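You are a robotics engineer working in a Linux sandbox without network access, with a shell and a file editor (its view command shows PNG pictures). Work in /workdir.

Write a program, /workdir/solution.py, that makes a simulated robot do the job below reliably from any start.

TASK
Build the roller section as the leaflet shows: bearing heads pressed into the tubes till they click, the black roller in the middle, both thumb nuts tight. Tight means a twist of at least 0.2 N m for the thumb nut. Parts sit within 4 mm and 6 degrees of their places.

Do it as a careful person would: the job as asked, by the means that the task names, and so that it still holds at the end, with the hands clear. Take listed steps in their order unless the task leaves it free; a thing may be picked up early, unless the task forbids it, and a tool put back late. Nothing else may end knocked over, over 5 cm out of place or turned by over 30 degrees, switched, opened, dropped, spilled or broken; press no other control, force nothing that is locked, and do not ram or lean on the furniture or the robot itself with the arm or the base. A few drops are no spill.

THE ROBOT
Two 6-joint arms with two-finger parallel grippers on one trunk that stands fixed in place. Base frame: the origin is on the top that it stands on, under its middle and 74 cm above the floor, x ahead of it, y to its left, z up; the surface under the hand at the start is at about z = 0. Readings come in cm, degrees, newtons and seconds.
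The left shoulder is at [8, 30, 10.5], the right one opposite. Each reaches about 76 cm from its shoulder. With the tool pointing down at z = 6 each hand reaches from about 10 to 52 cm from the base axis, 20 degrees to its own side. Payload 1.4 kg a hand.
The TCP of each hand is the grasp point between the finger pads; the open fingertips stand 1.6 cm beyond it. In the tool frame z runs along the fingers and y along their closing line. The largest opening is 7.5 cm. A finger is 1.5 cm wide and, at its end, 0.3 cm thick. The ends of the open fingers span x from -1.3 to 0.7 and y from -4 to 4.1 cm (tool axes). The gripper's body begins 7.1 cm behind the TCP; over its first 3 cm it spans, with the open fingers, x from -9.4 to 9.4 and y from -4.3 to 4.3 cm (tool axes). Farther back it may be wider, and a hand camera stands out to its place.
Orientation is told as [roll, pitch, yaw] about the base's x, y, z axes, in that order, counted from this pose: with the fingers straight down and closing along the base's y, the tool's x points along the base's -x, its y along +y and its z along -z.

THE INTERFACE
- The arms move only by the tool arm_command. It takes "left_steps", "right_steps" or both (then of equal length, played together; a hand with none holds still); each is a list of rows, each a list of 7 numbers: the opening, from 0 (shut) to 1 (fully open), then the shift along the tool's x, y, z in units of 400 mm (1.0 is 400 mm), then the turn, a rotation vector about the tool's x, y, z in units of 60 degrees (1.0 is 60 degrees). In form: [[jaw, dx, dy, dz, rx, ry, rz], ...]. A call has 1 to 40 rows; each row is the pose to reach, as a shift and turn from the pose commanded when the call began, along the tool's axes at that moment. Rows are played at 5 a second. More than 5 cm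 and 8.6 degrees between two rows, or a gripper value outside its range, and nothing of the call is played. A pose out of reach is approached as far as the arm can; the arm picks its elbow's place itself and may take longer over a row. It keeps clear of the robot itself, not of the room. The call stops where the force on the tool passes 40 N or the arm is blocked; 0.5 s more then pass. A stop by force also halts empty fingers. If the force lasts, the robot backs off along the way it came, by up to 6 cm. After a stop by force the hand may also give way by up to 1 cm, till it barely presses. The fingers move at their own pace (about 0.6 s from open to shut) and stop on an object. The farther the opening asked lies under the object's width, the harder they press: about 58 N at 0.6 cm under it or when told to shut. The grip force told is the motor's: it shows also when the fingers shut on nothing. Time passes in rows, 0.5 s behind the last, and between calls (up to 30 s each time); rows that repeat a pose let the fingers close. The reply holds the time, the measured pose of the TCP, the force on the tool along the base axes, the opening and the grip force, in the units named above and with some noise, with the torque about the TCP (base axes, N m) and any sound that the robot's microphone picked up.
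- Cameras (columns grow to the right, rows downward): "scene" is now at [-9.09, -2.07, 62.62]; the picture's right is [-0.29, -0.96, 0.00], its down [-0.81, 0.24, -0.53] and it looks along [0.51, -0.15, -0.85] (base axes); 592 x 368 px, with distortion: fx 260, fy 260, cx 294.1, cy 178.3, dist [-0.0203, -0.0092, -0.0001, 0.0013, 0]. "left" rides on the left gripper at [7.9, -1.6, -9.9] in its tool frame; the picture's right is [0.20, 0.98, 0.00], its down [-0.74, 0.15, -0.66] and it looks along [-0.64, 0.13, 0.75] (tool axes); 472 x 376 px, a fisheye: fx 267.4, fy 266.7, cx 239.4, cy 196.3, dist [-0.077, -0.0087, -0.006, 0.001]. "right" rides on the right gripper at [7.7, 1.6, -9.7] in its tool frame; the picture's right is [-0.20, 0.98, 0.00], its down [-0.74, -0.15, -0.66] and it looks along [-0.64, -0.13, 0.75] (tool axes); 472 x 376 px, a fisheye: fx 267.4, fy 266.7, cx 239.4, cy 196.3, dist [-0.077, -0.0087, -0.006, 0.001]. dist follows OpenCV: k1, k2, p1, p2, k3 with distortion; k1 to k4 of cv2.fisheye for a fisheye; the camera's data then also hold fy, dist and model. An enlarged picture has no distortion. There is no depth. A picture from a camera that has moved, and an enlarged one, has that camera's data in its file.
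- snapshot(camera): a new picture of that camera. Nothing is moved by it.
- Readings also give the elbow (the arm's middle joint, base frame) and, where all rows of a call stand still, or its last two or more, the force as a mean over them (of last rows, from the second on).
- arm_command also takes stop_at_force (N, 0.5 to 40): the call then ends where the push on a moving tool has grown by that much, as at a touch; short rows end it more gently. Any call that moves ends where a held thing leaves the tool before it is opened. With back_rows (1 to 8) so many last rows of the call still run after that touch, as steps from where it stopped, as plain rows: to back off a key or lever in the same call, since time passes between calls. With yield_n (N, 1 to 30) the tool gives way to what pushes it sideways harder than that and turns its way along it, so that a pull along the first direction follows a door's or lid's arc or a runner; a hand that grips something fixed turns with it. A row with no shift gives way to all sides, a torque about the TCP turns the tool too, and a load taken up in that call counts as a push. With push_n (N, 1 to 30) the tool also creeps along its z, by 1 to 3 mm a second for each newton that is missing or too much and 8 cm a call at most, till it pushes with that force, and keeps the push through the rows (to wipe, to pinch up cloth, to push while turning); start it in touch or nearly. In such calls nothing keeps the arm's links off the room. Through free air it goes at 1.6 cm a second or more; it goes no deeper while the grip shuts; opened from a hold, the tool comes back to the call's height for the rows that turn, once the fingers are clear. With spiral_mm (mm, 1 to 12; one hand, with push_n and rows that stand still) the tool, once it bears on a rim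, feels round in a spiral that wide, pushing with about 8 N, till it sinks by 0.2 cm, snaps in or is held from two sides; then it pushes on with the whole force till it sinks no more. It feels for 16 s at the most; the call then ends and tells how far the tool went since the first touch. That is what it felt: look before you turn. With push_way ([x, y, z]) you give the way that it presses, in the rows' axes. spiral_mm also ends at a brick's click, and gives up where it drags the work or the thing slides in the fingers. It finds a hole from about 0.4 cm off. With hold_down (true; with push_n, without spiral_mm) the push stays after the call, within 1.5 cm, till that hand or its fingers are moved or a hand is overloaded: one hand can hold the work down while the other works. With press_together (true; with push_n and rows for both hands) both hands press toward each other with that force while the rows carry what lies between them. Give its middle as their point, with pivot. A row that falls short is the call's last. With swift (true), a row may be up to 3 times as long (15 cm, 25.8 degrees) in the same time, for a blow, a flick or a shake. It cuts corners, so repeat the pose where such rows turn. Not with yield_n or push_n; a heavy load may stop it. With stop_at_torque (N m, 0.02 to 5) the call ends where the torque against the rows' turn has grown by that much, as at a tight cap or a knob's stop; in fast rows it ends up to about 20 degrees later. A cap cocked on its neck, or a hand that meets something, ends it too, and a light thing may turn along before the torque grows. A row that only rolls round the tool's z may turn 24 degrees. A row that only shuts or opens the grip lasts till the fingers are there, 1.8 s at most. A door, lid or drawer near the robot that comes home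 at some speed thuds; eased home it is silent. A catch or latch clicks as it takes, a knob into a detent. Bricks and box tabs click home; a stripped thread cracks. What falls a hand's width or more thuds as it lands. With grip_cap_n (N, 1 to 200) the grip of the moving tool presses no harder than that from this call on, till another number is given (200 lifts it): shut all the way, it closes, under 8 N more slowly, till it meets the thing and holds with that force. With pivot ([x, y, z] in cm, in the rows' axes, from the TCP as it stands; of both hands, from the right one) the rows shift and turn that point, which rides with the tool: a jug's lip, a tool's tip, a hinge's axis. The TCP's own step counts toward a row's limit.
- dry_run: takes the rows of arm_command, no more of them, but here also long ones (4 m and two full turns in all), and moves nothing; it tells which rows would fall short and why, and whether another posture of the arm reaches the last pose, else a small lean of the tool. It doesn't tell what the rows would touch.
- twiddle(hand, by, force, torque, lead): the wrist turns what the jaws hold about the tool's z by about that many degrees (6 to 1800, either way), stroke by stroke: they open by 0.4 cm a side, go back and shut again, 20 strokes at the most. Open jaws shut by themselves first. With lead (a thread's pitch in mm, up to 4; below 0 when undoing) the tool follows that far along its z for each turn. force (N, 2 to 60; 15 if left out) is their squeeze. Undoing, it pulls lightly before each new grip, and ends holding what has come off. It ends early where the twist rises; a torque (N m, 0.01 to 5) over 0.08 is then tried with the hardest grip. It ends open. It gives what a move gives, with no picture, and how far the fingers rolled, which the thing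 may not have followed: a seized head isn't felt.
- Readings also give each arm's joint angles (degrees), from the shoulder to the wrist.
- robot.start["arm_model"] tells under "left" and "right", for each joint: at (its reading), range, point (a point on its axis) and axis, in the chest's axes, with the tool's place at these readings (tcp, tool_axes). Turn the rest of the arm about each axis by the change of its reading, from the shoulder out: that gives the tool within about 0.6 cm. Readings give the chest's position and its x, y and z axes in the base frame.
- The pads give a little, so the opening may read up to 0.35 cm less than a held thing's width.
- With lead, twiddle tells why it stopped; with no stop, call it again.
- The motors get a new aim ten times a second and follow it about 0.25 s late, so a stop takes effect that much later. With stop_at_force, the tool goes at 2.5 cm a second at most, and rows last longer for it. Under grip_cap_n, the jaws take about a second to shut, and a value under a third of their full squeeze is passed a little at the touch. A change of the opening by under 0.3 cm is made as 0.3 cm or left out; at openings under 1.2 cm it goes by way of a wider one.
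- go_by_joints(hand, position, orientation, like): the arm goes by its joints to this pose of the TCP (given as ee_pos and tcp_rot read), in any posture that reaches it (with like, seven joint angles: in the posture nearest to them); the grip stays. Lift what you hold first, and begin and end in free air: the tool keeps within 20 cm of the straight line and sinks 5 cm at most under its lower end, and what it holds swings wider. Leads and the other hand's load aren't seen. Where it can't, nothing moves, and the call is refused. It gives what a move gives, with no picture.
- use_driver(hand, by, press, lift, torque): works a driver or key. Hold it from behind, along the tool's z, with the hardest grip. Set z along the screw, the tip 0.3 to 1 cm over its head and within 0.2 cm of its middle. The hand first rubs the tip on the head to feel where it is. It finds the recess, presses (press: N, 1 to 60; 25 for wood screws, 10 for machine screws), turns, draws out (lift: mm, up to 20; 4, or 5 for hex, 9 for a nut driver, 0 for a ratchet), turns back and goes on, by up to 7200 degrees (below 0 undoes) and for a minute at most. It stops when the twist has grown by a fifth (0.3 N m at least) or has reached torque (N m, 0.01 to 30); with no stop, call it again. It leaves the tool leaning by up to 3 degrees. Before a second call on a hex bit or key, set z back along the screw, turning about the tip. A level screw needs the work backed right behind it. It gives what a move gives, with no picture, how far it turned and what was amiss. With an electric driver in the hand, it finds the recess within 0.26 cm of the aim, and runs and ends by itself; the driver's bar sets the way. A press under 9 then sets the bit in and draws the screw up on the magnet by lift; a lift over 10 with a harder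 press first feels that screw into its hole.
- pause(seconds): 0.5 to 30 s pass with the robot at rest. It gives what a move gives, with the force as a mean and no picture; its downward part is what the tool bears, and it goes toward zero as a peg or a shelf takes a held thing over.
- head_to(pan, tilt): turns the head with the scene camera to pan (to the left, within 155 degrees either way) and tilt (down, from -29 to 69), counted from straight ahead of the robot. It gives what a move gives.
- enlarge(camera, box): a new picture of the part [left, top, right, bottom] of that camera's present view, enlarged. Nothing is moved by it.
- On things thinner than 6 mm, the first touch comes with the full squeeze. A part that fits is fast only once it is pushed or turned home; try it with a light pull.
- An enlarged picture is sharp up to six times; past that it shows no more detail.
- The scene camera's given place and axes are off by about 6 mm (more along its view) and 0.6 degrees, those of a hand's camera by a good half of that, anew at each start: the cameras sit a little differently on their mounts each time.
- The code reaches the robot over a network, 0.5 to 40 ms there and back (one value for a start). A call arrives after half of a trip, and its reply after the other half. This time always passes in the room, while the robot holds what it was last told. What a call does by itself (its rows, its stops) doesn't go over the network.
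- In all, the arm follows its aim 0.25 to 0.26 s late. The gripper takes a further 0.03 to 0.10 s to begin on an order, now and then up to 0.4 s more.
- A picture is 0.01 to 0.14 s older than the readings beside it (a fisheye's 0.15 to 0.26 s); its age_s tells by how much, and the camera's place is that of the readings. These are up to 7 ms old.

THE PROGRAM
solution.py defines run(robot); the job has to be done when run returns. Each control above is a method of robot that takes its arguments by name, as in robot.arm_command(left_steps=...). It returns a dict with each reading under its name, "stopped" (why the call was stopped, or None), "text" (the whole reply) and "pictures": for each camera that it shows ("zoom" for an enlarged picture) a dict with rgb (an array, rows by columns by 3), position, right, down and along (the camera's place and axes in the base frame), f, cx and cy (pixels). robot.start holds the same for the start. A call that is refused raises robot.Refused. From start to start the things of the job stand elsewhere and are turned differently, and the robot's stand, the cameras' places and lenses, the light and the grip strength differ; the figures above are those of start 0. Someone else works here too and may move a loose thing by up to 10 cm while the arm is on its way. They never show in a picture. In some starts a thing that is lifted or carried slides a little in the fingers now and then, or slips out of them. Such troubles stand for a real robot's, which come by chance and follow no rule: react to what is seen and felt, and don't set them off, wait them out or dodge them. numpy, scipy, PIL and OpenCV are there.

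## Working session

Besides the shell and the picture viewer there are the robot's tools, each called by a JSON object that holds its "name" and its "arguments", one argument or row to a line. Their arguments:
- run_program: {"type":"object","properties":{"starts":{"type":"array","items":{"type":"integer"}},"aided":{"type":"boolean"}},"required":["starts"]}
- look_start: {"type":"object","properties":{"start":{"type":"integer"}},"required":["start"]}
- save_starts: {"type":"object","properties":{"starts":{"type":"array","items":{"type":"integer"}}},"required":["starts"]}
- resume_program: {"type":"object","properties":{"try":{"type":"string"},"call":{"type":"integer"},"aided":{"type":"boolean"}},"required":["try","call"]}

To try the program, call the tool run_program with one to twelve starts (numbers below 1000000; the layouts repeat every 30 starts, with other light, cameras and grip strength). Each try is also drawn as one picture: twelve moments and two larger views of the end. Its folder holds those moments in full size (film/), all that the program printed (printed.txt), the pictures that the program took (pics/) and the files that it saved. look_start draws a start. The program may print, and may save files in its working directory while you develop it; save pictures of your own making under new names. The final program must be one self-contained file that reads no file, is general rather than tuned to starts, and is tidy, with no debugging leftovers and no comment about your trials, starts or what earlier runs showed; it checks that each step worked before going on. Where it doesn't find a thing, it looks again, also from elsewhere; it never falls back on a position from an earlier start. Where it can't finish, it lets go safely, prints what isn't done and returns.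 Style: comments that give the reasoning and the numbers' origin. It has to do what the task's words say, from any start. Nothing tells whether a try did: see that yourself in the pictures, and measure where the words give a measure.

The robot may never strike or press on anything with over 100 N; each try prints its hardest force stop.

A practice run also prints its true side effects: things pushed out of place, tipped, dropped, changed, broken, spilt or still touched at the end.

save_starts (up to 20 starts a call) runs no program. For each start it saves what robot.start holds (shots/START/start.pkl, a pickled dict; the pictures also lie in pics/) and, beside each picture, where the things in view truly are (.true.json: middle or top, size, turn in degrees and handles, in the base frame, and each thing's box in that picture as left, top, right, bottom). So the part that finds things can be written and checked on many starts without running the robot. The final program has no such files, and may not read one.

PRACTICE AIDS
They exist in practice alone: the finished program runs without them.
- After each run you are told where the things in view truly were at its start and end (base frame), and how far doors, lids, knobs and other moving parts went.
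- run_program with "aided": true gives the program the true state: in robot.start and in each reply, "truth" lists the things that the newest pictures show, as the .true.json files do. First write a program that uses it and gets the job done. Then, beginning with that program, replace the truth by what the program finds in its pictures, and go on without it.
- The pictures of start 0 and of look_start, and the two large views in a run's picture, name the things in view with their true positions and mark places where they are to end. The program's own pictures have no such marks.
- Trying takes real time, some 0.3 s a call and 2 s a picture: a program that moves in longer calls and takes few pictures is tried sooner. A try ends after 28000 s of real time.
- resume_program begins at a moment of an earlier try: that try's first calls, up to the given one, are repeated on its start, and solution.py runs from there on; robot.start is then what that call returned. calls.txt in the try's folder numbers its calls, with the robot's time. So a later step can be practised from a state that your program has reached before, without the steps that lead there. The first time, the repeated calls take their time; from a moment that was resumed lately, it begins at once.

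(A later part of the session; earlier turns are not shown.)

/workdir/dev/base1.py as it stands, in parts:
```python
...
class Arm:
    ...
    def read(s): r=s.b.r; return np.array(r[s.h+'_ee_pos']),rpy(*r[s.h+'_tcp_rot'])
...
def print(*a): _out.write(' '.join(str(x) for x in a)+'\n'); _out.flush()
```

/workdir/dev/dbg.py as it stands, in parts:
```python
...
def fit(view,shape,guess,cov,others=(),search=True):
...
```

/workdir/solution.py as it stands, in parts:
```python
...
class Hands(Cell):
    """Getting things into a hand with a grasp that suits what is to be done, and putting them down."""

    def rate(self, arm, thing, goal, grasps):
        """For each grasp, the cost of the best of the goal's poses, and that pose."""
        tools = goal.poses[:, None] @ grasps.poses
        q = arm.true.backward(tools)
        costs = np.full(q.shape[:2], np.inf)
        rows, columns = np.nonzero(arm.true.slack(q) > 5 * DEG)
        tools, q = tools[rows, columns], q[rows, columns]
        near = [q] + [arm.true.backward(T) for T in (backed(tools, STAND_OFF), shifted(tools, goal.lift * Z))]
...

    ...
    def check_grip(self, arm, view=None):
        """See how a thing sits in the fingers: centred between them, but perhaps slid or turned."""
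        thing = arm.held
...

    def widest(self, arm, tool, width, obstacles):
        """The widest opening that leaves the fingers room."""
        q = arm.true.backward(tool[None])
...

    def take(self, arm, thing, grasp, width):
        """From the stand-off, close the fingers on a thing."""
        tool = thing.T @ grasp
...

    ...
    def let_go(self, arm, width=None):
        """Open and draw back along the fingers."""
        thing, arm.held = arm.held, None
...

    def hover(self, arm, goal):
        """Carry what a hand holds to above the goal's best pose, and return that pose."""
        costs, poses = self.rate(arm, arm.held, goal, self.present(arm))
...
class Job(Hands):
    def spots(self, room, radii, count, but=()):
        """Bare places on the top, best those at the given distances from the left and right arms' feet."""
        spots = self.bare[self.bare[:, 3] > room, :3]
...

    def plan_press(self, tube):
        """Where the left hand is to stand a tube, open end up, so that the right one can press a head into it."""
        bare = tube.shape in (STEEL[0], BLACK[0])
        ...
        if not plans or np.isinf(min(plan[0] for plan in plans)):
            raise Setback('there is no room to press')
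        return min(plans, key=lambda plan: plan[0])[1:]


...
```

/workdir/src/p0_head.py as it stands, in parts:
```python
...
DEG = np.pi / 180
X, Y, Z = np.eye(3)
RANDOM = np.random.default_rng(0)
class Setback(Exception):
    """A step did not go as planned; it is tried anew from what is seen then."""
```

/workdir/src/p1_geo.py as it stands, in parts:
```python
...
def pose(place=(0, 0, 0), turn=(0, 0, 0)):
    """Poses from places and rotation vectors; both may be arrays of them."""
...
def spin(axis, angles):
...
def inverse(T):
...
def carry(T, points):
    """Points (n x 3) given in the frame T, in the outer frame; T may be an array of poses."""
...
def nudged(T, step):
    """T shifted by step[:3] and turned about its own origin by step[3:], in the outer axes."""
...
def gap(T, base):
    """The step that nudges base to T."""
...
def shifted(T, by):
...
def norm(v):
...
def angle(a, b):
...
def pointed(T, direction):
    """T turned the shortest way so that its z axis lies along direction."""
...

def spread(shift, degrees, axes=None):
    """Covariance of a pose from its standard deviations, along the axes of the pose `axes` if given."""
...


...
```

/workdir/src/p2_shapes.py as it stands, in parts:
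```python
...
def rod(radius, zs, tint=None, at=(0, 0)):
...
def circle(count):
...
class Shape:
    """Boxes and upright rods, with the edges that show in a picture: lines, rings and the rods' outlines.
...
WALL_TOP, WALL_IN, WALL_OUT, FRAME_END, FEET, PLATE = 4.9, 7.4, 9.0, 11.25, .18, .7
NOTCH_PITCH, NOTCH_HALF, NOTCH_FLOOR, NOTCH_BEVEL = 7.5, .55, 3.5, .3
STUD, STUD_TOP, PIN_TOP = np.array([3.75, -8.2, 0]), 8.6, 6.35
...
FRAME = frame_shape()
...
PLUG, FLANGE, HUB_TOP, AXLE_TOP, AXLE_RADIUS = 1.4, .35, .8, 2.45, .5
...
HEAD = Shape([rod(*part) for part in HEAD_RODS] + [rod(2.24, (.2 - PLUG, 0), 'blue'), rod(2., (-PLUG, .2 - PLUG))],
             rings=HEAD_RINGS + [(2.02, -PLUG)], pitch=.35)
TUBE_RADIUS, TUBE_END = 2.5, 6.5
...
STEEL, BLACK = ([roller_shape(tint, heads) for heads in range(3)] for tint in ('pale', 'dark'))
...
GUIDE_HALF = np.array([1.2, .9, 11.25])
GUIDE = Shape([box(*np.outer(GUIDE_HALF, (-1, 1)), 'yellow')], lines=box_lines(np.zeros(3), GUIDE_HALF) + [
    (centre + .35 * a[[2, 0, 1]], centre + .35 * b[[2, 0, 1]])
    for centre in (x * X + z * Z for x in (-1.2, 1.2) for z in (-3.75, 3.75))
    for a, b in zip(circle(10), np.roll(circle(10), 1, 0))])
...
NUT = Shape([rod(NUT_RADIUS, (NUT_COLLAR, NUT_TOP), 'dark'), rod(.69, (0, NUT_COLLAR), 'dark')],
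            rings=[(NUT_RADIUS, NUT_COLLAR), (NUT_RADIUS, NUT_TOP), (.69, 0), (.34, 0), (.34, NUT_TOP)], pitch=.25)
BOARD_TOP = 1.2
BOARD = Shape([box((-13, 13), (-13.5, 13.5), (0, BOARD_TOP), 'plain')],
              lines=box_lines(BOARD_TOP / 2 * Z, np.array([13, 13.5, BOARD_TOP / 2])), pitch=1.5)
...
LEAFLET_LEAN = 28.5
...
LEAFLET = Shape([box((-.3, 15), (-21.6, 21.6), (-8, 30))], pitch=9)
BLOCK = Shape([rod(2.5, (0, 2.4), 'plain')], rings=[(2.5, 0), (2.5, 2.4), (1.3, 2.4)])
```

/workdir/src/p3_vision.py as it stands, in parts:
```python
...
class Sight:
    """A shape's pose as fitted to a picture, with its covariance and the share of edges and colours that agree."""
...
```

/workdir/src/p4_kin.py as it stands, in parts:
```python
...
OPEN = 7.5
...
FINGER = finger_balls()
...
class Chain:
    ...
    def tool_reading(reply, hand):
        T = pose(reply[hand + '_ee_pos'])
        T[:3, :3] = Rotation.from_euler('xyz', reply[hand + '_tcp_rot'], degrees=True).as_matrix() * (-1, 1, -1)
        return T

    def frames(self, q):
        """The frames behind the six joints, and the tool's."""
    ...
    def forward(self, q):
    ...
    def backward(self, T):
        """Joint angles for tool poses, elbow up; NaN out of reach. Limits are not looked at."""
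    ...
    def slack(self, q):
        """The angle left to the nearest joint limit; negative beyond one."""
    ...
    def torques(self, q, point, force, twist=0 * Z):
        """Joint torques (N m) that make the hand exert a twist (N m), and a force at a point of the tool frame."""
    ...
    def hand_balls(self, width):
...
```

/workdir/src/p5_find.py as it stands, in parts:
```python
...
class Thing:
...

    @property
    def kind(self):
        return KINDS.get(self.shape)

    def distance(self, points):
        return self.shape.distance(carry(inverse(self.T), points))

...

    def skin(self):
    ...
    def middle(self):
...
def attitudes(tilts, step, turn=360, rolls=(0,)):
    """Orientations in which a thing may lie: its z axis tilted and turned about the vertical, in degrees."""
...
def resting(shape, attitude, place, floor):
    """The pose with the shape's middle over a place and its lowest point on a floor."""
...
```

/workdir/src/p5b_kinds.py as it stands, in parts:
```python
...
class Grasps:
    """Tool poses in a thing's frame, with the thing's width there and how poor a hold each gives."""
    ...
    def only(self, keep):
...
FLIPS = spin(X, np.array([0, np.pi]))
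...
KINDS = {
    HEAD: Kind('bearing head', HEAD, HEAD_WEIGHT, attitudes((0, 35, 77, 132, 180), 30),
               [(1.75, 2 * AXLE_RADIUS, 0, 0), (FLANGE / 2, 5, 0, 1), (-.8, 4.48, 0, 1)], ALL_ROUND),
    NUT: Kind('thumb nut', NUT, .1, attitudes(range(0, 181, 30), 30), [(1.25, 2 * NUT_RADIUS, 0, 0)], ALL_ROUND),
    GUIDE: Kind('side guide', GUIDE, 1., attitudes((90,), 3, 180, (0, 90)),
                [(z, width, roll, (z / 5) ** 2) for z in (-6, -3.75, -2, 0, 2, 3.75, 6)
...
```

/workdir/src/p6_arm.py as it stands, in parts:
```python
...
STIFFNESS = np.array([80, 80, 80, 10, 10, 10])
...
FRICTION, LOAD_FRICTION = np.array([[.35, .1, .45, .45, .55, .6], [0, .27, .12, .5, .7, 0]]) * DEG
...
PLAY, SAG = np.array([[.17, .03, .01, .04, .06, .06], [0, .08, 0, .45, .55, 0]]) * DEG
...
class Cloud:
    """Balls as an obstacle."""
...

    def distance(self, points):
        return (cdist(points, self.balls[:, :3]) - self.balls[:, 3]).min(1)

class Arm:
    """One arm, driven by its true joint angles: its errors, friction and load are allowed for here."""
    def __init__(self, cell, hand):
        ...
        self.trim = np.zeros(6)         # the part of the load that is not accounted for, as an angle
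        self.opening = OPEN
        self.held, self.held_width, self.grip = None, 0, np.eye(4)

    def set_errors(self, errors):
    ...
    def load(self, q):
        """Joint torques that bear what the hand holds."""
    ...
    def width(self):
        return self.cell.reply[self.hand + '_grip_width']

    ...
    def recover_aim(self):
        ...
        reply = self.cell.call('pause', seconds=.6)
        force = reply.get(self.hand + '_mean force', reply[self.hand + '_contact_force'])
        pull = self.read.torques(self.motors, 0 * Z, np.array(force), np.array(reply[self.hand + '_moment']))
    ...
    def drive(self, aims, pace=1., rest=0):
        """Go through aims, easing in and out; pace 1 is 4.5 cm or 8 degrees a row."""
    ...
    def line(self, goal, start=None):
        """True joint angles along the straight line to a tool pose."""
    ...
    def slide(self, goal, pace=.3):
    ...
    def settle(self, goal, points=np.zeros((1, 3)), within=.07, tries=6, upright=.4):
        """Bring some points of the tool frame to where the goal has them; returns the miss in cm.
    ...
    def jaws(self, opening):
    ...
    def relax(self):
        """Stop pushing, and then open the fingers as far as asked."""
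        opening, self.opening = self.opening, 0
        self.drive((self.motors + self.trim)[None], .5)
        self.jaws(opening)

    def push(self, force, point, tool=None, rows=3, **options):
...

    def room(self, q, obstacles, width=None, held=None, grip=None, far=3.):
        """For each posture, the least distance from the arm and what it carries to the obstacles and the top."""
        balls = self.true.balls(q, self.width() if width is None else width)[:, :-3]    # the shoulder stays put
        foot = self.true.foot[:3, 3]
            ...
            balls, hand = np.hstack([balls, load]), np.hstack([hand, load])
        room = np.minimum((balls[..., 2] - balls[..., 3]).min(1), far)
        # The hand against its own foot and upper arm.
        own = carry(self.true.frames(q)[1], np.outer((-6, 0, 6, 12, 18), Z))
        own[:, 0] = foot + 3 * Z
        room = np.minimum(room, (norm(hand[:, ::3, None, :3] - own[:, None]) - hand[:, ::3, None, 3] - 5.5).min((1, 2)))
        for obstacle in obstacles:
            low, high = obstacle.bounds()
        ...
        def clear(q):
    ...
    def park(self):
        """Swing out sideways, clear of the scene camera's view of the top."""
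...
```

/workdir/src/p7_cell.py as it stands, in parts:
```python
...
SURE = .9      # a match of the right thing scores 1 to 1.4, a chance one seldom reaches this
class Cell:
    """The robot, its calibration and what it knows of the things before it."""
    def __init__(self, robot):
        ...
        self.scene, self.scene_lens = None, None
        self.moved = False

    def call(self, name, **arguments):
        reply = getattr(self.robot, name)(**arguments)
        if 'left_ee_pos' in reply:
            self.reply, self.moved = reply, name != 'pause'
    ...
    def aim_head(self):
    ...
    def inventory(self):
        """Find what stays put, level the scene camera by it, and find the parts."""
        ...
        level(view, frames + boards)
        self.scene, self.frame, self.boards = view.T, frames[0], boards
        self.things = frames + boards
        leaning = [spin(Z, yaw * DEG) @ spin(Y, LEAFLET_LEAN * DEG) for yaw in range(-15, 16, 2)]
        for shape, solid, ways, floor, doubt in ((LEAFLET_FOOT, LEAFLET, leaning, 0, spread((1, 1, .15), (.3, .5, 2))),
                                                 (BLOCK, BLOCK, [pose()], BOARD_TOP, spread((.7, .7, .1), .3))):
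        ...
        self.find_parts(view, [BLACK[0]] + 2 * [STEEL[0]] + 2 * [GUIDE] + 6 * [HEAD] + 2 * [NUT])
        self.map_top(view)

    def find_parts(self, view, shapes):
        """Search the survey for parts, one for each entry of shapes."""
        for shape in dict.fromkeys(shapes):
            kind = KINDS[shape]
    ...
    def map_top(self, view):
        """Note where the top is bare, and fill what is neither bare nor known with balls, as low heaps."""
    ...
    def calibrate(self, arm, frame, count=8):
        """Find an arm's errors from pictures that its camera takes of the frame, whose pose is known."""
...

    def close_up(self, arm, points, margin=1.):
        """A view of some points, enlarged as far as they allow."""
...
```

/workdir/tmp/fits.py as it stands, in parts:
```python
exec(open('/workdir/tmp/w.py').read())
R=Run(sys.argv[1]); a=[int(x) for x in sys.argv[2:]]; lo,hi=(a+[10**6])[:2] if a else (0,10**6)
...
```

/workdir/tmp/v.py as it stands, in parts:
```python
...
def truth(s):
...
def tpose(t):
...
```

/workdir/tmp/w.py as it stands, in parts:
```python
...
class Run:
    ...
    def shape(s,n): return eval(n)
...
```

View /workdir/tmp/m.png

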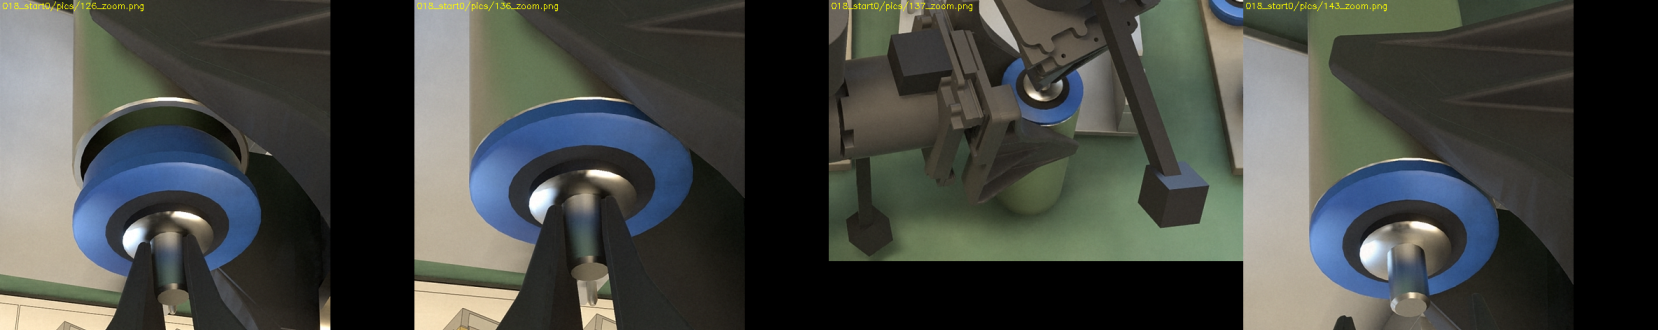

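```bash
cd /workdir && python - <<'E'
import pickle
d=pickle.load(open('runs/018_start0/dbg.pkl','rb')); r=d['log'][11][2]; print({k:v for k,v in r.items() if k not in('truth','pictures','text') and not k.startswith(('left','right'))})
E
cat > src/p8_hands.py <<'E'
# ---------------------------------------------------------------- picking and placing

STAND_OFF = 5       # a hand stops this far before a grasp, looks, and then comes straight
LEEWAY = 1.2        # the fingers open at least this much wider than a thing


def backed(tool, by):
    return tool @ pose(-by * Z)


def strain(q, slack):
    """How awkward postures are: best are joints in mid range and an elbow that is not stretched."""
    cost = (4 * np.maximum(1 - slack / (15 * DEG), 0) + (q[..., 4] / .9) ** 2 + (q[..., 5] / 2.2) ** 2
            + np.maximum(-q[..., 2] / .3 - 1.5, 0))
    return np.where(slack > 4 * DEG, cost, np.inf)


class Goal:
    """Poses, any of which will do for a thing, and the arms that may bring it there from `lift` above.

    `drawback(arm, q, tools)` is a further cost of doing the work in some postures.
    """

    def __init__(self, poses, arms, lift, drawback=None, in_the_way=(), costs=0):
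        self.poses, self.arms, self.lift = poses.reshape(-1, 4, 4), arms, lift
        self.drawback, self.in_the_way = drawback, list(in_the_way)
        self.costs = np.broadcast_to(costs, poses.shape[:-2]).ravel()


class Hands(Cell):
    """Getting things into a hand with a grasp that suits what is to be done, and putting them down."""

    def rate(self, arm, thing, goal, grasps=None):
        """For each grasp, the cost of the best of the goal's poses, and that pose."""
        grasps = grasps or thing.kind.grasps
        tools = goal.poses[:, None] @ grasps.poses
        q = arm.true.backward(tools)
        costs = np.full(q.shape[:2], np.inf)
        rows, columns = np.nonzero(arm.true.slack(q) > 4 * DEG)
        if len(rows):
            tools, q = tools[rows, columns], q[rows, columns]
            back, above = (arm.true.backward(T) for T in (backed(tools, STAND_OFF), shifted(tools, goal.lift * Z)))
            cost = strain(q, np.min([arm.true.slack(each) for each in (q, back, above)], 0)) + goal.costs[rows]
            cost += goal.drawback(arm, q, tools) if goal.drawback else 0
            best = np.argsort(cost)[:min(2500, np.isfinite(cost).sum())]
            obstacles = self.obstacles(arm, [thing], with_arm=False) + goal.in_the_way
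            for width in set(grasps.widths):
                some, room = best[grasps.widths[columns[best]] == width], 1.2
                for postures in (q, back):
                    room = np.minimum(room, arm.room(postures[some], obstacles, width + LEEWAY, far=1.2))
                    some, room = some[room > .1], room[room > .1]
                costs[rows[some], columns[some]] = cost[some] + 3 * (1.2 - room) ** 2
        return costs.min(0) + grasps.costs, goal.poses[costs.argmin(0)]

    def rate_held(self, arm, goal):
        costs, poses = self.rate(arm, arm.held, goal, Grasps([inverse(arm.grip)], [arm.held_width + .15], [0]))
        return costs[0], poses[0]

    def lying(self, thing, T=None):
        return Goal((thing.T if T is None else T) @ thing.kind.turns, self.arms, 3)

    def holder(self, thing):
        return next((arm for arm in self.arms if arm.held is thing), None)

    # Looking closely.

    def sight(self, view, thing, cov):
        others = [other for other in self.things if other is not thing]
        sight = max((fit(view, thing.shape, thing.T, cov, others) for _ in range(2)), key=lambda sight: sight.score)
        note('  sight', thing.kind.name if thing.kind else 'frame', sight.edges, sight.colour, sight.count,
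             gap(sight.T, thing.T)[:3], angle(sight.T[:3, 2], thing.T[:3, 2]) / DEG, true_error(thing, sight.T))
        return sight

    def locate(self, view, thing, cov):
        """Correct a thing's pose by a hand's view; a round thing keeps its turn about its axis."""
        sight = self.sight(view, thing, cov)
        if sight.score < SURE:
            raise Setback(f'the {thing.name} is not where it should be')
        thing.T = sight.T if thing.shape in (FRAME, GUIDE) else nearest_turn(sight.T, thing.T)
        holder = self.holder(thing)
        if holder:
            holder.grip = inverse(holder.tool()) @ thing.T

    def check_grip(self, arm, view=None):
        """See how a thing sits in the fingers: centred between them, but perhaps slid or turned."""
        thing = arm.held
        if arm.width() < arm.held_width - .5:
            raise Setback(f'the {thing.name} has left the fingers')
        lever = np.eye(6)
        lever[:3, 3:] = np.cross(np.eye(3), arm.tool()[:3, 3] - thing.T[:3, 3])     # it turns about the pads
        self.locate(view or self.close_up(arm, thing.skin()), thing,
                    lever @ spread((.5, .15, .5), (2, 8, 2), arm.tool()) @ lever.T)

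    # Single moves.

    def widest(self, arm, tool, width, thing):
        """The widest opening that leaves the fingers room."""
        q, obstacles = arm.true.backward(tool[None]), self.obstacles(arm, [thing])
        openings = np.minimum(width + np.array([2.4, 1.8, LEEWAY]), OPEN)
        return openings[np.argmax([arm.room(q, obstacles, opening, far=.6)[0] for opening in openings])]

    def take(self, arm, thing, grasp, width):
        """From the stand-off, close the fingers on a thing."""
        tool = thing.T @ grasp
        arm.opening = self.widest(arm, tool, width, thing)
        arm.slide(backed(tool, 2.5))
        arm.slide(tool, .15)
        arm.settle(tool, within=.15, tries=3, upright=1)
        off = (inverse(arm.tool()) @ tool)[1, 3]
        arm.jaws(0)
        note('  took', thing.name, arm.width(), width, gap(arm.tool(), tool)[:3])
        if abs(arm.width() + .15 - width) > .4:         # the pads give by 0.1 to 0.2 cm
            self.let_go(arm, thing, width)
            raise Setback(f'the fingers missed the {thing.name}')
        arm.held, arm.held_width, arm.grip = thing, arm.width(), pose(-off * Y) @ inverse(arm.tool()) @ thing.T

    def let_go(self, arm, thing, width=None):
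        """Open and draw back along the fingers."""
        arm.held = None
        arm.relax()
        arm.jaws(self.widest(arm, arm.tool(), width or arm.held_width + .15, thing))
        arm.slide(backed(arm.tool(), STAND_OFF - .5), .2)

    def pick(self, arm, thing, uses):
        """Pick a thing up with the grasp that is best now and, by the costs `uses`, later."""
        grasps, uses = thing.kind.grasps.only(np.isfinite(uses)), uses[np.isfinite(uses)]
        for _ in range(3):
            costs, poses = self.rate(arm, thing, self.lying(thing), grasps)
            best = np.argmin(costs + uses)
            if np.isinf(costs[best]):
                return      # it lies otherwise than was thought, and the way to fetch it is planned anew
            thing.T = planned = poses[best]
            note('pick', arm.hand, thing.name, thing.middle(), costs[best], uses[best], grasps.poses[best][:3, 3], grasps.poses[best][:3, 2])
            arm.opening = min(grasps.widths[best] + 3.5, OPEN)
            self.travel(arm, backed(planned @ grasps.poses[best], STAND_OFF))
            self.locate(self.close_up(arm, thing.skin()), thing, spread(.7, 12 if thing.shape is NUT else 4))
            cost = self.rate(arm, thing, Goal(thing.T, self.arms, 3), grasps.only([best]))[0][0]
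            if cost < costs[best] + 2.5 and norm(gap(thing.T, planned)[:3]) < 1.5:
                self.take(arm, thing, grasps.poses[best], grasps.widths[best])
                arm.slide(shifted(arm.tool(), 3 * Z), .15)
                return self.check_grip(arm)

    def travel(self, arm, tool):
        """Go to a tool pose; the other arm, unless it is at work, first makes way if it is near."""
        q, other = arm.true.backward(tool), self.other(arm)
        if not other.busy and arm.room(q[None], self.obstacles(arm)[-3:], far=12, top=False)[0] < 10:
            other.park()
        arm.travel(q)

    def hover(self, arm, goal):
        """Carry what a hand holds to above the goal's best pose, and return that pose."""
        cost, T = self.rate_held(arm, goal)
        if np.isinf(cost):
            raise Setback(f'the {arm.held.name} cannot be set down as it is held')
        note('hover', arm.hand, arm.held.name, cost, T[:3, 3])
        self.travel(arm, shifted(T, goal.lift * Z) @ inverse(arm.grip))
        return T

    def lower(self, arm, goal):
        """Set what a hand holds down on the top or in a cradle, and keep hold of it."""
        T = self.hover(arm, goal)
        self.check_grip(arm)
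        ends = carry(arm.grip, np.array([arm.held.shape.low, arm.held.shape.high]) * Z)
        arm.settle(shifted(T, .8 * Z) @ inverse(arm.grip), ends, within=.2, tries=3)
        arm.slide(shifted(T, -.25 * Z) @ inverse(arm.grip), .1)       # the top's height is known to about that

    def put_down(self, arm, goal):
        self.lower(arm, goal)
        self.let_go(arm, arm.held)

    def hand_over(self, giver, uses):
        """Pass a thing to the other hand in the air, if that can take it with a grasp of finite `uses`."""
        thing, taker = giver.held, self.other(giver)
        grasps, turns = thing.kind.grasps, thing.kind.turns
        choices = RANDOM.permutation(np.argwhere(np.tile(np.isfinite(uses), (len(turns), 1))))[:900]
        holds = turns[choices[:, 0]] @ grasps.poses[choices[:, 1]]
        fist, room = Cloud(giver.true.hand_balls(giver.width() + LEEWAY / 2)), np.full(len(holds), 1.)
        for i, (hold, width) in enumerate(zip(holds, grasps.widths[choices[:, 1]])):
            balls = taker.true.hand_balls(width + LEEWAY / 2)
            room[i] = min((fist.distance(carry(giver.grip @ hold, balls[:, :3])) - balls[:, 3]).min(), 1)
        costs = uses[choices[:, 1]] + 4 * (1 - room) ** 2
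        keep = np.flatnonzero(room > .25)[np.argsort(costs[room > .25])][:200]
        # The hands meet between the arms, high enough to be clear of all that stands on the top.
        first = RANDOM.uniform(*(giver.true.limits + (15 * DEG, -15 * DEG)).T, (150000, 6))
        tools = giver.true.forward(first)
        near = (np.abs(tools[:, :3, 3] - (27, 0, 19)) < (10, 10, 4)).all(1) & (tools[:, 2, 2] < .2)
        first, things = first[near][:500], tools[near][:500] @ giver.grip
        second = taker.true.backward(things[:, None] @ holds[keep])
        total = strain(first, giver.true.slack(first))[:, None] + strain(second, taker.true.slack(second)) + costs[keep]
        obstacles = self.obstacles(giver, with_arm=False)
        for i, j in zip(*np.unravel_index(np.argsort(total, None)[:min(150, np.isfinite(total).sum())], total.shape)):
            hold, width = holds[keep[j]], grasps.widths[choices[keep[j], 1]]
            mine = np.array([first[i], giver.true.backward(backed(things[i] @ inverse(giver.grip), STAND_OFF))])
            theirs = np.array([second[i, j], taker.true.backward(backed(things[i] @ hold, STAND_OFF))])
            links = Cloud(giver.true.balls(first[i], 0)[2 * len(FINGER):] + (0, 0, 0, 1))
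            if (min(giver.true.slack(mine).min(), taker.true.slack(theirs).min()) > 8 * DEG
                    and giver.room(mine, obstacles, None, thing.shape, giver.grip).min() > 2
                    and taker.room(theirs, obstacles + [links], width).min() > 1):
                break
        else:
            return False
        note('hand over', giver.hand, thing.name, total[i, j], room[keep[j]], first[i] / DEG, second[i, j] / DEG, hold[:3, 3], hold[:3, 2])
        self.travel(giver, giver.true.forward(first[i]))
        self.check_grip(giver)
        giver.busy, taker.opening = True, min(width + 3.5, OPEN)
        self.travel(taker, backed(thing.T @ hold, STAND_OFF))
        self.locate(self.close_up(taker, thing.skin()), thing, spread(.5, 3))
        self.take(taker, thing, hold, width)
        giver.busy, giver.held = False, None
        taker.push(0 * Z, 0 * Z)        # it takes up the weight
        self.let_go(giver, thing)
        self.check_grip(taker)
        return True

    # Choosing the moves.

    def spots(self, room, radii, count):
        """Bare places on the top, best those at the given distances from the left and right arms' feet."""
        spots = self.bare[self.bare[:, 3] > room, :3]
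        for thing in self.things:
            if not self.holder(thing):
                spots = spots[thing.distance(spots + Z) > room]
        costs = sum((norm(spots - arm.true.foot[:3, 3]) - radius) ** 2 for arm, radius in zip(self.arms, radii))
        chosen = []
        for spot in spots[np.argsort(costs)]:
            if len(chosen) < count and all(norm(spot - other) > 3.5 for other in chosen):
                chosen.append(spot)
        return chosen

    def rests(self, thing, uses=None):
        """Where to put a thing down, right way up, so that it can be picked up for a use: costs by arm and grasp."""
        others = [other for other in self.things if other is not thing and not self.holder(other)]
        if thing.shape in (HEAD, NUT):
            places = [(resting(thing.shape, pose(), spot, 0), 0) for spot in self.spots(3.5, (33, 33), 5)]
        else:
            # A tube may roll on the bare top, so the cradles come first.
            places = [(T @ flip, 0) for T in self.cradles for flip in FLIPS] if thing.shape is not GUIDE else []
            places += [(resting(thing.shape, way, spot, 0), 5) for spot in self.spots(3.5, (33, 33), 3)
                       for way in attitudes((90,), 90, 180 if thing.shape is GUIDE else 360)]
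        places = [(T, cost) for T, cost in places
                  if all(other.distance(Thing(thing.shape, T).skin()).min() > (-.4 if other.shape is BOARD else .8)
                         for other in others + self.fixtures + self.clutter if cost or other in others)]
        costs = np.array([cost + min((self.rate(arm, thing, self.lying(thing, T))[0] + use).min() for arm, use in uses.items())
                          if uses else cost for T, cost in places])
        poses = np.array([T for T, _ in places]).reshape(-1, 4, 4)[np.isfinite(costs)]
        if not len(poses):
            raise Setback(f'there is no place to put the {thing.name}')
        return Goal(poses[:, None] @ thing.kind.turns, self.arms, 3, costs=costs[np.isfinite(costs), None])

    def free(self, arm):
        if arm.held:
            self.put_down(arm, self.rests(arm.held))

    def fetch(self, thing, goal, pick=True):
        """Get a thing into a hand that can bring it to the goal, and return that arm.

        Where no one grasp serves both ends, the thing goes by way of the top or of the other hand.
        Without `pick` it is only made to lie so that one grasp serves.
        """
        uses = {arm: self.rate(arm, thing, goal)[0] for arm in goal.arms}
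        if np.isinf(list(uses.values())).all():
            raise Setback(f'no hand can bring the {thing.name} to its place')
        for _ in range(8):
            holder = self.holder(thing)
            if holder:
                if holder in uses and self.rate_held(holder, goal)[0] < np.min(list(uses.values())) + 8:
                    return holder
                rest, other = self.rests(thing, uses), self.other(holder)
                cost = self.rate_held(holder, rest)[0]
                # A hand-over counts as much as a rest that costs 6 more than the use itself.
                if other in uses and not other.held and cost > uses[other].min() + 6 and self.hand_over(holder, uses[other]):
                    continue
                if np.isfinite(cost):
                    self.put_down(holder, rest)
                    continue
                self.free(other)
                if not self.hand_over(holder, self.rate(other, thing, rest)[0]):
                    raise Setback(f'the {thing.name} cannot be turned')
                continue
            picks = {arm: self.rate(arm, thing, self.lying(thing))[0] for arm in self.arms}
            later, arm = uses, min(uses, key=lambda arm: (picks[arm] + uses[arm]).min())
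            if np.isfinite(picks[arm] + uses[arm]).any() and not pick:
                return arm
            if np.isinf(picks[arm] + uses[arm]).all():
                rest = self.rests(thing, uses)
                later = {arm: np.minimum(self.rate(arm, thing, rest)[0], 20) for arm in self.arms}
                arm = min(later, key=lambda arm: (picks[arm] + later[arm]).min())
            if np.isinf(picks[arm]).all():
                raise Setback(f'no hand can get at the {thing.name}')
            self.free(arm)
            self.pick(arm, thing, later[arm])
        raise Setback(f'the {thing.name} could not be fetched')


E
cat > src/p9_job.py <<'E'
# ---------------------------------------------------------------- the job

PRESSING_HAND = Shape([rod(2.6, (0, 6)), rod(4, (6, 12)), rod(7, (12, 30))], pitch=9)    # room kept over a tube
ROLLER_HEIGHT = NOTCH_FLOOR + AXLE_RADIUS
GUIDE_TOP = WALL_TOP + 2 * GUIDE_HALF[0]


def heads_in(tube):
    return (STEEL if tube.shape in STEEL else BLACK).index(tube.shape)


class Job(Hands):

    def line_up(self, arm, base, seat, height, points, doubt):
        """Bring what a hand holds to a height over its seat, a pose in the frame of the thing `base`.

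        One picture shows both, so the arm's errors drop out. Returns the seat's pose.
        """
        thing = arm.held
        for _ in range(3):
            around = carry(base.T @ seat, points[:, None] + 2.6 * circle(8)).reshape(-1, 3)
            view = self.close_up(arm, np.vstack([thing.skin(), around]), .8 if base.shape is not FRAME else 6)
            self.check_grip(arm, view)
            self.locate(view, base, doubt)
            T = base.T @ seat if thing.shape is GUIDE else nearest_turn(base.T @ seat, thing.T)
            tool = shifted(T, height * Z) @ inverse(arm.grip)
            far = norm(gap(tool, arm.tool())[:3])
            if far > .6:
                arm.slide(tool, .1)
            arm.settle(tool, carry(arm.grip, points))
            if far < .6:
                break
        return T

    # Rollers.

    def seat_for_head(self, mouth, in_the_way):
        def wrist_load(arm, q, tools):      # the wrist is soft: a push should pass close by its joints
            return norm(arm.true.torques(q, Z, 30 * Z)[:, 3:])

        return Goal(mouth @ KINDS[HEAD].turns, [self.right], PLUG + .7, wrist_load, in_the_way)

    def plan_press(self, tube):
        """Where the left hand is to stand a tube, open end up, so that the right one can press a head into it."""
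        upright = pose((TUBE_END + AXLE_TOP) * Z) @ FLIPS[1:] if heads_in(tube) else pose(TUBE_END * Z) @ FLIPS
        plans = []
        for spot in self.spots(4, (40, 32), 5):
            mouth = pose(spot + upright[0, :3, 3] + TUBE_END * Z)
            stand = Goal(shifted(upright, spot)[:, None] @ tube.kind.turns, [self.left], 2,
                         in_the_way=[Thing(PRESSING_HAND, mouth)])
            costs, poses = self.rate(self.left, tube, stand)
            best = costs.argmin()
            if np.isfinite(costs[best]):
                q = self.left.true.backward(poses[best] @ tube.kind.grasps.poses[best])
                seat = self.seat_for_head(mouth, [Thing(tube.shape, poses[best]),
                                                  Cloud(self.left.true.balls(q, 2 * TUBE_RADIUS) + (0, 0, 0, .5))])
                plans.append((costs[best] + self.rate(self.right, tube, seat, KINDS[HEAD].grasps)[0].min(), stand, seat))
        if not any(np.isfinite(plan[0]) for plan in plans):
            raise Setback('there is no room to press')
        note('plans', [round(plan[0], 1) for plan in plans])
        return min(plans, key=lambda plan: plan[0])[1:]

    def handiest(self, shape, goal):
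        """The loose thing of a shape that is in a hand, or else easiest to bring to a goal."""
        things = [thing for thing in self.things if thing.shape is shape and not thing.fitted]
        if not things:
            raise Setback(f'no {KINDS[shape].name} is in sight')
        uses = {arm: np.minimum(self.rate(arm, things[0], goal)[0], 30) for arm in goal.arms}
        return min(things, key=lambda thing: -1 if self.holder(thing) else min(
            (self.rate(arm, thing, self.lying(thing))[0] + use).min() for arm, use in uses.items()))

    def press_head(self, tube):
        left, right = self.arms
        stand, seat = self.plan_press(tube)
        self.fetch(tube, stand, pick=False)
        head = self.handiest(HEAD, seat)
        self.fetch(head, seat)
        self.fetch(tube, stand)
        self.lower(left, stand)
        left.busy = True
        left.push(-3 * Z, left.grip[:3, 3])
        end = FLIPS[int(tube.T[2, 2] < 0)] @ pose(TUBE_END * Z)
        self.hover(right, self.seat_for_head(tube.T @ end, self.obstacles(right)[-3:]))
        for _ in range(4):
            T = self.line_up(right, tube, end, PLUG + .3, -PLUG * Z[None], spread(.4, 1))
            right.slide(shifted(T, .2 * Z) @ inverse(right.grip), .07)
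            note('  entered', (inverse(T) @ head.T)[:3, 3])
            if head.T[2, 3] - T[2, 3] < .55 and self.click_home(right):
                break
            right.slide(shifted(T, (PLUG + .7) * Z) @ inverse(right.grip), .1)
        else:
            raise Setback('the head does not click home')
        self.things.remove(head)
        tube.T, tube.shape = tube.T @ end @ pose(-TUBE_END * Z), (STEEL if tube.shape in STEEL else BLACK)[heads_in(tube) + 1]
        left.grip = inverse(left.tool()) @ tube.T
        self.let_go(right, tube)
        left.busy = False
        right.park()
        left.slide(shifted(left.tool(), 2 * Z), .15)
        self.check_grip(left)

    def click_home(self, arm):
        """Push harder by steps till the click is heard; the robot stops by itself at 40 N."""
        self.heard.clear()
        for force in (10, 18, 24, 29, 33, 37):
            stop = arm.push(-force * Z, arm.grip[:3, 3])
            note('  push', force, arm.held.T[:3, 3], self.reply[arm.hand + '_contact_force'], self.heard)
            if 'snap' in self.heard or stop:
                break
        return 'snap' in self.heard

    def slot(self, index):
        """The pose of a roller in the frame; they are counted from the end that is farther from the robot."""
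        return pose((NOTCH_PITCH * (1 - index), 0, ROLLER_HEIGHT), 90 * DEG * X)

    def lay_roller(self, roller, index):
        goal = Goal((self.frame.T @ self.slot(index) @ FLIPS)[:, None] @ roller.kind.turns, self.arms, 2.6)
        arm = self.fetch(roller, goal)
        T = self.hover(arm, goal)
        seat = self.slot(index) @ FLIPS[int(T[:3, 2] @ (self.frame.T @ self.slot(index))[:3, 2] < 0)]
        axles = np.outer((-WALL_IN, WALL_IN), Z)
        for _ in range(4):
            # The hubs, of radius 1.2, stay just over the walls while it is lined up.
            T = self.line_up(arm, self.frame, seat, WALL_TOP + 1.2 + .2 - ROLLER_HEIGHT, axles, FRAME_DOUBT)
            arm.slide(shifted(T, -.3 * Z) @ inverse(arm.grip), .06)
            view = self.look(arm)
            self.check_grip(arm, view)
            self.locate(view, self.frame, FRAME_DOUBT)
            off = carry(roller.T, axles) - carry(self.frame.T @ seat, axles)
            note('  laid', off.ravel())
            if norm(off).max() < .5:
                break
            arm.slide(shifted(T, 2.6 * Z) @ inverse(arm.grip), .1)
        else:
            raise Setback('the roller does not sink into its notches')
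        self.let_go(arm, roller)
        roller.fitted, roller.T = True, self.frame.T @ seat

    # Guides and nuts.

    def fit_guide(self, side):
        stud = side * STUD
        seats = pose(stud * Y + (WALL_TOP + GUIDE_HALF[0]) * Z, 90 * DEG * Y) @ (FLIPS[:, None] @ KINDS[GUIDE].turns).reshape(-1, 4, 4)

        def off_stud(arm, q, tools):        # held at the stud's hole, that hole is steered best
            return .3 * norm(tools[:, :2, 3] - carry(self.frame.T, stud[None])[0, :2])

        goal = Goal(self.frame.T @ seats, self.arms, STUD_TOP - WALL_TOP + .8, off_stud)
        guide = self.handiest(GUIDE, goal)
        arm = self.fetch(guide, goal)
        seat = inverse(self.frame.T) @ self.hover(arm, goal)
        hole, pin = carry(inverse(seat), np.array([stud, stud * (-1, 1, 1)]) + WALL_TOP * Z)
        for _ in range(6):
            T = self.line_up(arm, self.frame, seat, STUD_TOP - WALL_TOP + .25, np.array([hole, hole, hole, pin]), FRAME_DOUBT)
            arm.slide(shifted(T, (PIN_TOP - WALL_TOP + .4) * Z) @ inverse(arm.grip), .06)
            note('  on stud', guide.T[:3, 3] - T[:3, 3], carry(guide.T, np.array([hole, pin])) - carry(T, np.array([hole, pin])))
            if carry(guide.T, hole[None])[0, 2] < STUD_TOP - 1:
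                arm.settle(shifted(T, (PIN_TOP - WALL_TOP + .3) * Z) @ inverse(arm.grip), carry(arm.grip, np.array([hole, pin])))
                arm.slide(shifted(T, -.3 * Z) @ inverse(arm.grip), .06)
                view = self.look(arm)
                self.check_grip(arm, view)
                self.locate(view, self.frame, FRAME_DOUBT)
                off = carry(guide.T, np.array([hole, pin])) - carry(self.frame.T @ seat, np.array([hole, pin]))
                note('  guide', off.ravel())
                if norm(off).max() < .5:
                    break
            arm.slide(shifted(T, goal.lift * Z) @ inverse(arm.grip), .1)
        else:
            raise Setback('the guide does not go over its stud and pin')
        self.let_go(arm, guide)
        guide.fitted, guide.T = True, self.frame.T @ seat

    def start_nut(self, side):
        seat = pose(side * STUD + STUD_TOP * Z)
        goal = Goal(self.frame.T @ seat @ KINDS[NUT].turns, self.arms, 1.,
                    lambda arm, q, tools: 12 * angle(tools[:, :3, 2], -Z))
        nut = self.handiest(NUT, goal)
        arm = self.fetch(nut, goal)
        self.hover(arm, goal)
        T = self.line_up(arm, self.frame, seat, .25, np.zeros((1, 3)), FRAME_DOUBT)
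        return arm, nut, T

    def prepare(self):
        self.aim_head()
        self.inventory()
        for arm in self.arms:
            self.calibrate(arm, self.frame)
            arm.park()

    def stages(self):
        return [lambda index=index: self.make_roller(index) for index in range(3)]

    def make_roller(self, index):
        shapes = BLACK if index == 1 else STEEL
        tube = max((thing for thing in self.things if thing.shape in shapes and not thing.fitted),
                   key=lambda tube: (heads_in(tube), -tube.T[0, 3]))
        while heads_in(tube) < 2:
            self.press_head(tube)
            checkpoint(self, f'pressed {index}')
        self.lay_roller(tube, index)
        checkpoint(self, f'laid {index}')


FRAME_DOUBT = spread(.35, (.5, .5, 1))
E
python - <<'E'
p='/workdir/src/p1_geo.py'; s=open(p).read()
s=s.replace('''def spread(''','''def nearest_turn(T, like):
    """T turned about its own z axis so that it is most like another pose."""
    return shifted(pointed(like, T[:3, 2]), T[:3, 3] - like[:3, 3])


def spread(''')
open(p,'w').write(s)
p='/workdir/src/p5_find.py'; s=open(p).read()
s=s.replace('''    def distance(self, points):
        return self.shape''','''    @property
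    def name(self):
        return self.kind.name if self.kind else 'frame'

    def distance(self, points):
        return self.shape''')
open(p,'w').write(s)
p='/workdir/src/p6_arm.py'; s=open(p).read()
s=s.replace('''        """Stop pushing, and then open the fingers as far as asked."""
        opening, self.opening = self.opening, 0
        self.drive((self.motors + self.trim)[None], .5)
        self.jaws(opening)
''','''        """Stop pushing, so that the hand stays where it is when its fingers open."""
        self.trim = 0 * self.trim
        self.drive(self.motors[None], .5)
''')
s=s.replace("        self.opening = OPEN\n","        self.opening = OPEN\n        self.busy = False               # holding something for the other hand to work on\n")
s=s.replace('''grip=None, far=3.):
        """For each posture, the least distance from the arm and what it carries to the obstacles and the top."""
''','''grip=None, far=3., top=True):
        """For each posture, the least distance from the arm and what it carries to the obstacles and the top."""
        if not len(q):
            return np.zeros(0)
''')
s=s.replace('''        room = np.minimum((balls[..., 2] - balls[..., 3]).min(1), far)
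        # The hand against its own foot and upper arm.
        own = carry(self.true.frames(q)[1], np.outer((-6, 0, 6, 12, 18), Z))
        own[:, 0] = foot + 3 * Z
        room = np.minimum(room, (norm(hand[:, ::3, None, :3] - own[:, None]) - hand[:, ::3, None, 3] - 5.5).min((1, 2)))
''','''        room = np.full(len(q), float(far))
        if top:
            own = carry(self.true.frames(q)[1], np.outer((-6, 0, 6, 12, 18), Z))      # its own foot and upper arm
            own[:, 0] = foot + 3 * Z
            to_own = norm(hand[:, ::3, None, :3] - own[:, None]) - hand[:, ::3, None, 3] - 5.5
            room = np.min([room, (balls[..., 2] - balls[..., 3]).min(1), to_own.min((1, 2))], 0)
''')
open(p,'w').write(s)
p='/workdir/src/p7_cell.py'; s=open(p).read()
s=s.replace("        self.moved = False\n","        self.moved, self.heard = False, set()\n")
s=s.replace("        if 'left_ee_pos' in reply:","        self.heard.update(word.strip(',.') for line in reply['text'].splitlines() if 'heard' in line for word in line.split())\n        if 'left_ee_pos' in reply:")
s=s.replace("        self.map_top(view)\n","""        self.map_top(view)
        # A tube that lies level on a board has not rolled off, so it lies in its cradle.
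        self.cradles = [thing.T for thing in self.things if thing.shape in (STEEL[0], BLACK[0])
                        and abs(thing.T[2, 2]) < .1 and thing.T[2, 3] > TUBE_RADIUS + BOARD_TOP / 2]
""")
s=s.replace("def close_up(self, arm, points, margin=1.):","def close_up(self, arm, points, margin=1.3):")
s=s.replace("        self.scene, self.frame, self.boards = view.T, frames[0], boards\n","""        self.scene, self.frame, self.boards = view.T, frames[0], boards
        if self.frame.T[:3, 0] @ (1, -.3, 0) < 0:
            self.frame.T = self.frame.T @ spin(Z, np.pi)        # its x axis is to point away from the left arm
""")
open(p,'w').write(s)
E
cat > tmp/fake.py <<'E'
exec(open('/workdir/tmp/w.py').read())
import traceback
VERB=len(sys.argv)==2; LOG=[]
_note=note
def note(*a):
    if a[0] in('pick','hover','hand over','plans'): LOG.append(a)
    if VERB and 'settle' not in str(a[0]) and 'sight' not in str(a[0]): _note(f'[{F.t:.0f}]',*a)
def true_error(*a): return ''
def checkpoint(*a): pass
class Fake:
    Refused=KeyError
    def __init__(s,start):
        s.start=start; s.r=dict(start,stopped=None,text=''); s.t=0; s.n=0
    def put(s,a,q):
        T=a.read.forward(q); s.r=dict(s.r); s.r[a.hand+'_ee_pos']=T[:3,3]; s.r[a.hand+'_tcp_rot']=Rotation.from_matrix(T[:3,:3]*(-1,1,-1)).as_euler('xyz',degrees=True); s.r['text']=''
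    def arm_command(s,left_steps=None,right_steps=None,**k):
        a=c.left if left_steps else c.right; rows=np.array(left_steps or right_steps); s.t+=.5+.2*len(rows); s.n+=1
        T=a.read.forward(a.aim)@pose(rows[-1,1:4]*40,rows[-1,4:]*60*DEG); q=a.read.backward(T); q=q-a.load(q)/STIFFNESS
        if not s.pushing: s.put(a,q)
        w=rows[-1,0]*OPEN; s.r[a.hand+'_grip_width']=w if w>0 else s.w[a.hand]-.15
        if s.pushing: s.r['text']='heard: snap'
        return s.r
    pushing=False; w={}
    def go_by_joints(s,**k): return s.r
    def pause(s,seconds): s.t+=1; return s.r
FRICTION*=0; LOAD_FRICTION*=0; SAG*=0; PLAY[:]=1e-7
_take=Hands.take
def take(s,arm,thing,grasp,width): F.w[arm.hand]=width; _take(s,arm,thing,grasp,width)
Hands.take=take
_push=Arm.push
def push(s,*a,**k):
    F.pushing=True; r=_push(s,*a,**k); F.pushing=False; return r
Arm.push=push
Hands.sight=lambda s,view,thing,cov: Sight(thing.T,cov,1,1,99)
def look(s,arm,box=None): F.t+=1; return 1
Cell.look=look
def build(s):
    global c,F
    F=Fake(pickle.load(open(f'/workdir/shots/{s}/start.pkl','rb'))); c=Job(F); th=[]
    for a in c.arms: a.true.foot=nudged(a.read.foot,np.array([.5,0,0,0,-1*DEG,0]))
    for t in truth(s):
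        if 'size' not in t: continue
        sh,T=tpose(t)
        if sh is None or any(x.shape is sh and norm(x.T[:3,3]-T[:3,3])<1 for x in th): continue
        if t['tilt']>5 and sh in(HEAD,NUT,GUIDE):
            m=np.array(t['centre']); ax=Z if sh is not GUIDE or t['tilt']<45 else None
            axis=spin(Z,RANDOM.uniform(0,6.3))[:3,0] if sh is not GUIDE else T[:3,2] if t['tilt']>45 else T[:3,1]
            T=pose(m)@spin(axis,t['tilt']*DEG)@pose(-m)@T
        th.append(Thing(sh,T))
    c.frame=[t for t in th if t.shape is FRAME][0]
    if c.frame.T[:3,0]@(1,-.3,0)<0: c.frame.T=c.frame.T@spin(Z,np.pi)
    B=[t for t in th if t.shape is BLACK[0]][0].T[:3,3]*(1,1,0); o=B-(29.9,14,0)
    th=[t for t in th if t.shape is not BOARD]+[Thing(BOARD,pose(o+(37.3,19.8,0))),Thing(BOARD,pose(o+(37.5,-35.5,0))),Thing(BLOCK,pose(o+(43,28,1.2))),Thing(LEAFLET,pose(o+(54.8,-8,0),LEAFLET_LEAN*DEG*Y))]
    c.things=th; c.boards=th[-4:-2]; c.cradles=[t.T for t in th if t.shape in(STEEL[0],BLACK[0])]
    inv=pickle.load(open('/workdir/tmp/inv0.pkl','rb')); c.clutter=[Cloud(b+np.r_[o,0]) for b in inv['clutter']]
    g=np.array([(x,y,0,9.) for x in range(8,50,2) for y in range(-40,40,2)]); c.bare=g
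    for a in c.arms: F.put(a,np.array([105*a.side,15,-5,62,0,0])*DEG); a.aim=np.array([105*a.side,15,-5,62,0,0])*DEG
    c.call('pause',seconds=1); return c
def brief():
    o=[]
    for a in LOG:
        o.append('|' if a[0]=='plans' else f"{dict(pick='^',hover='v').get(a[0],'>>')}{a[1][0].upper()}{a[2].split()[-1][0]}{a[4] if a[0]=='pick' else a[3]:.0f}")
    LOG.clear(); return ' '.join(o)
for s in map(int,sys.argv[1:]):
    c=build(s); t=time.time()
    try:
        for i in range(3): c.make_roller(i); LOG.append(('plans',))
        for side in(1,-1): c.fit_guide(side)
        for side in(1,-1):
            a,n,T=c.start_nut(side); LOG.append(('pick',a.hand,'deg',0,angle(a.tool()[:3,2],-Z)/DEG)); c.let_go(a,n); n.fitted=True
        e='ok'
    except Setback as x: e='SETBACK '+str(x)
    except Exception: e=traceback.format_exc()[-900:]
    print(s,e,f'sim {F.t:.0f} cpu {time.time()-t:.0f}',brief(),flush=True)
E
OMP_NUM_THREADS=1 timeout 550 python tmp/fake.py 0 2>&1 | cut -c1-200 | head -70
```

```text
{'stopped': None, 'time_s': 213.8, 'chest position': [-0.01, 0.01, 10.5], 'chest axes': [[1.0, 0.0, 0.0002], [0.0, 1.0, 0.0], [-0.0002, 0.0, 1.0]], 'head pan, tilt': [0.0, 55.0], 'heard': 'snap'}
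[1] plans [np.float64(4.9), np.float64(5.2), np.float64(4.7), np.float64(5.1), np.float64(5.1)]
[1] pick right bearing head [ 30.   -25.7    3.05] 0.75 2.73 [-0.34  0.    2.69] [ 0.34  0.   -0.94]
[10]   took bearing head 0.85 1.00 [0. 0. 0.]
[13] pick left steel tube [37.9 14.3  3.7] 1.82 1.93 [ 0.  0. -3.] [-0.98  0.    0.17]
[23]   took steel tube 4.85 5.00 [-0.  0. -0.]
[26] hover left steel tube 1.19 [22.  -8.   6.5]
[38] hover right bearing head 1.77 [22.01 -7.97 12.68]
[46]   entered [-0.   0.   0.2]
[47]   push 10 [22.01 -7.97 12.88] [0.7, 0.3, 0.0] {'heard:', 'snap'}
[60] plans [np.float64(4.1), np.float64(4.6), np.float64(3.8), np.float64(4.5), np.float64(4.6)]
0 ^^
  File "/workdir/src/p8_hands.py", line 268, in fetch
    rest, other = self.rests(thing, uses), self.other(holder)
                  ~~~~~~~~~~^^^^^^^^^^^^^
  File "/workdir/src/p8_hands.py", line 241, in rests
    if all(other.distance(Thing(thing.shape, T).skin()).min() > (-.4 if other.shape is BOARD else .8)
       ~~~^^^^^^^^^^^^^^^^^^^^^^^^^^^^^^^^^^^^^^^^^^^^^^^^^^^^^^^^^^^^^^^^^^^^^^^^^^^^^^^^^^^^^^^^^^^
           for other in others + self.fixtures + self.clutter if cost or other in others)]
           ^^^^^^^^^^^^^^^^^^^^^^^^^^^^^^^^^^^^^^^^^^^^^^^^^^^^^^^^^^^^^^^^^^^^^^^^^^^^^^
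  File "/workdir/src/p8_hands.py", line 241, in <genexpr>
    if all(other.distance(Thing(thing.shape, T).skin()).min() > (-.4 if other.shape is BOARD else .8)
                                                                        ^^^^^^^^^^^
AttributeError: 'Cloud' object has no attribute 'shape'
 sim 60 cpu 5 | ^Rh1 ^Lt2 vLt1 vRh2 |
```

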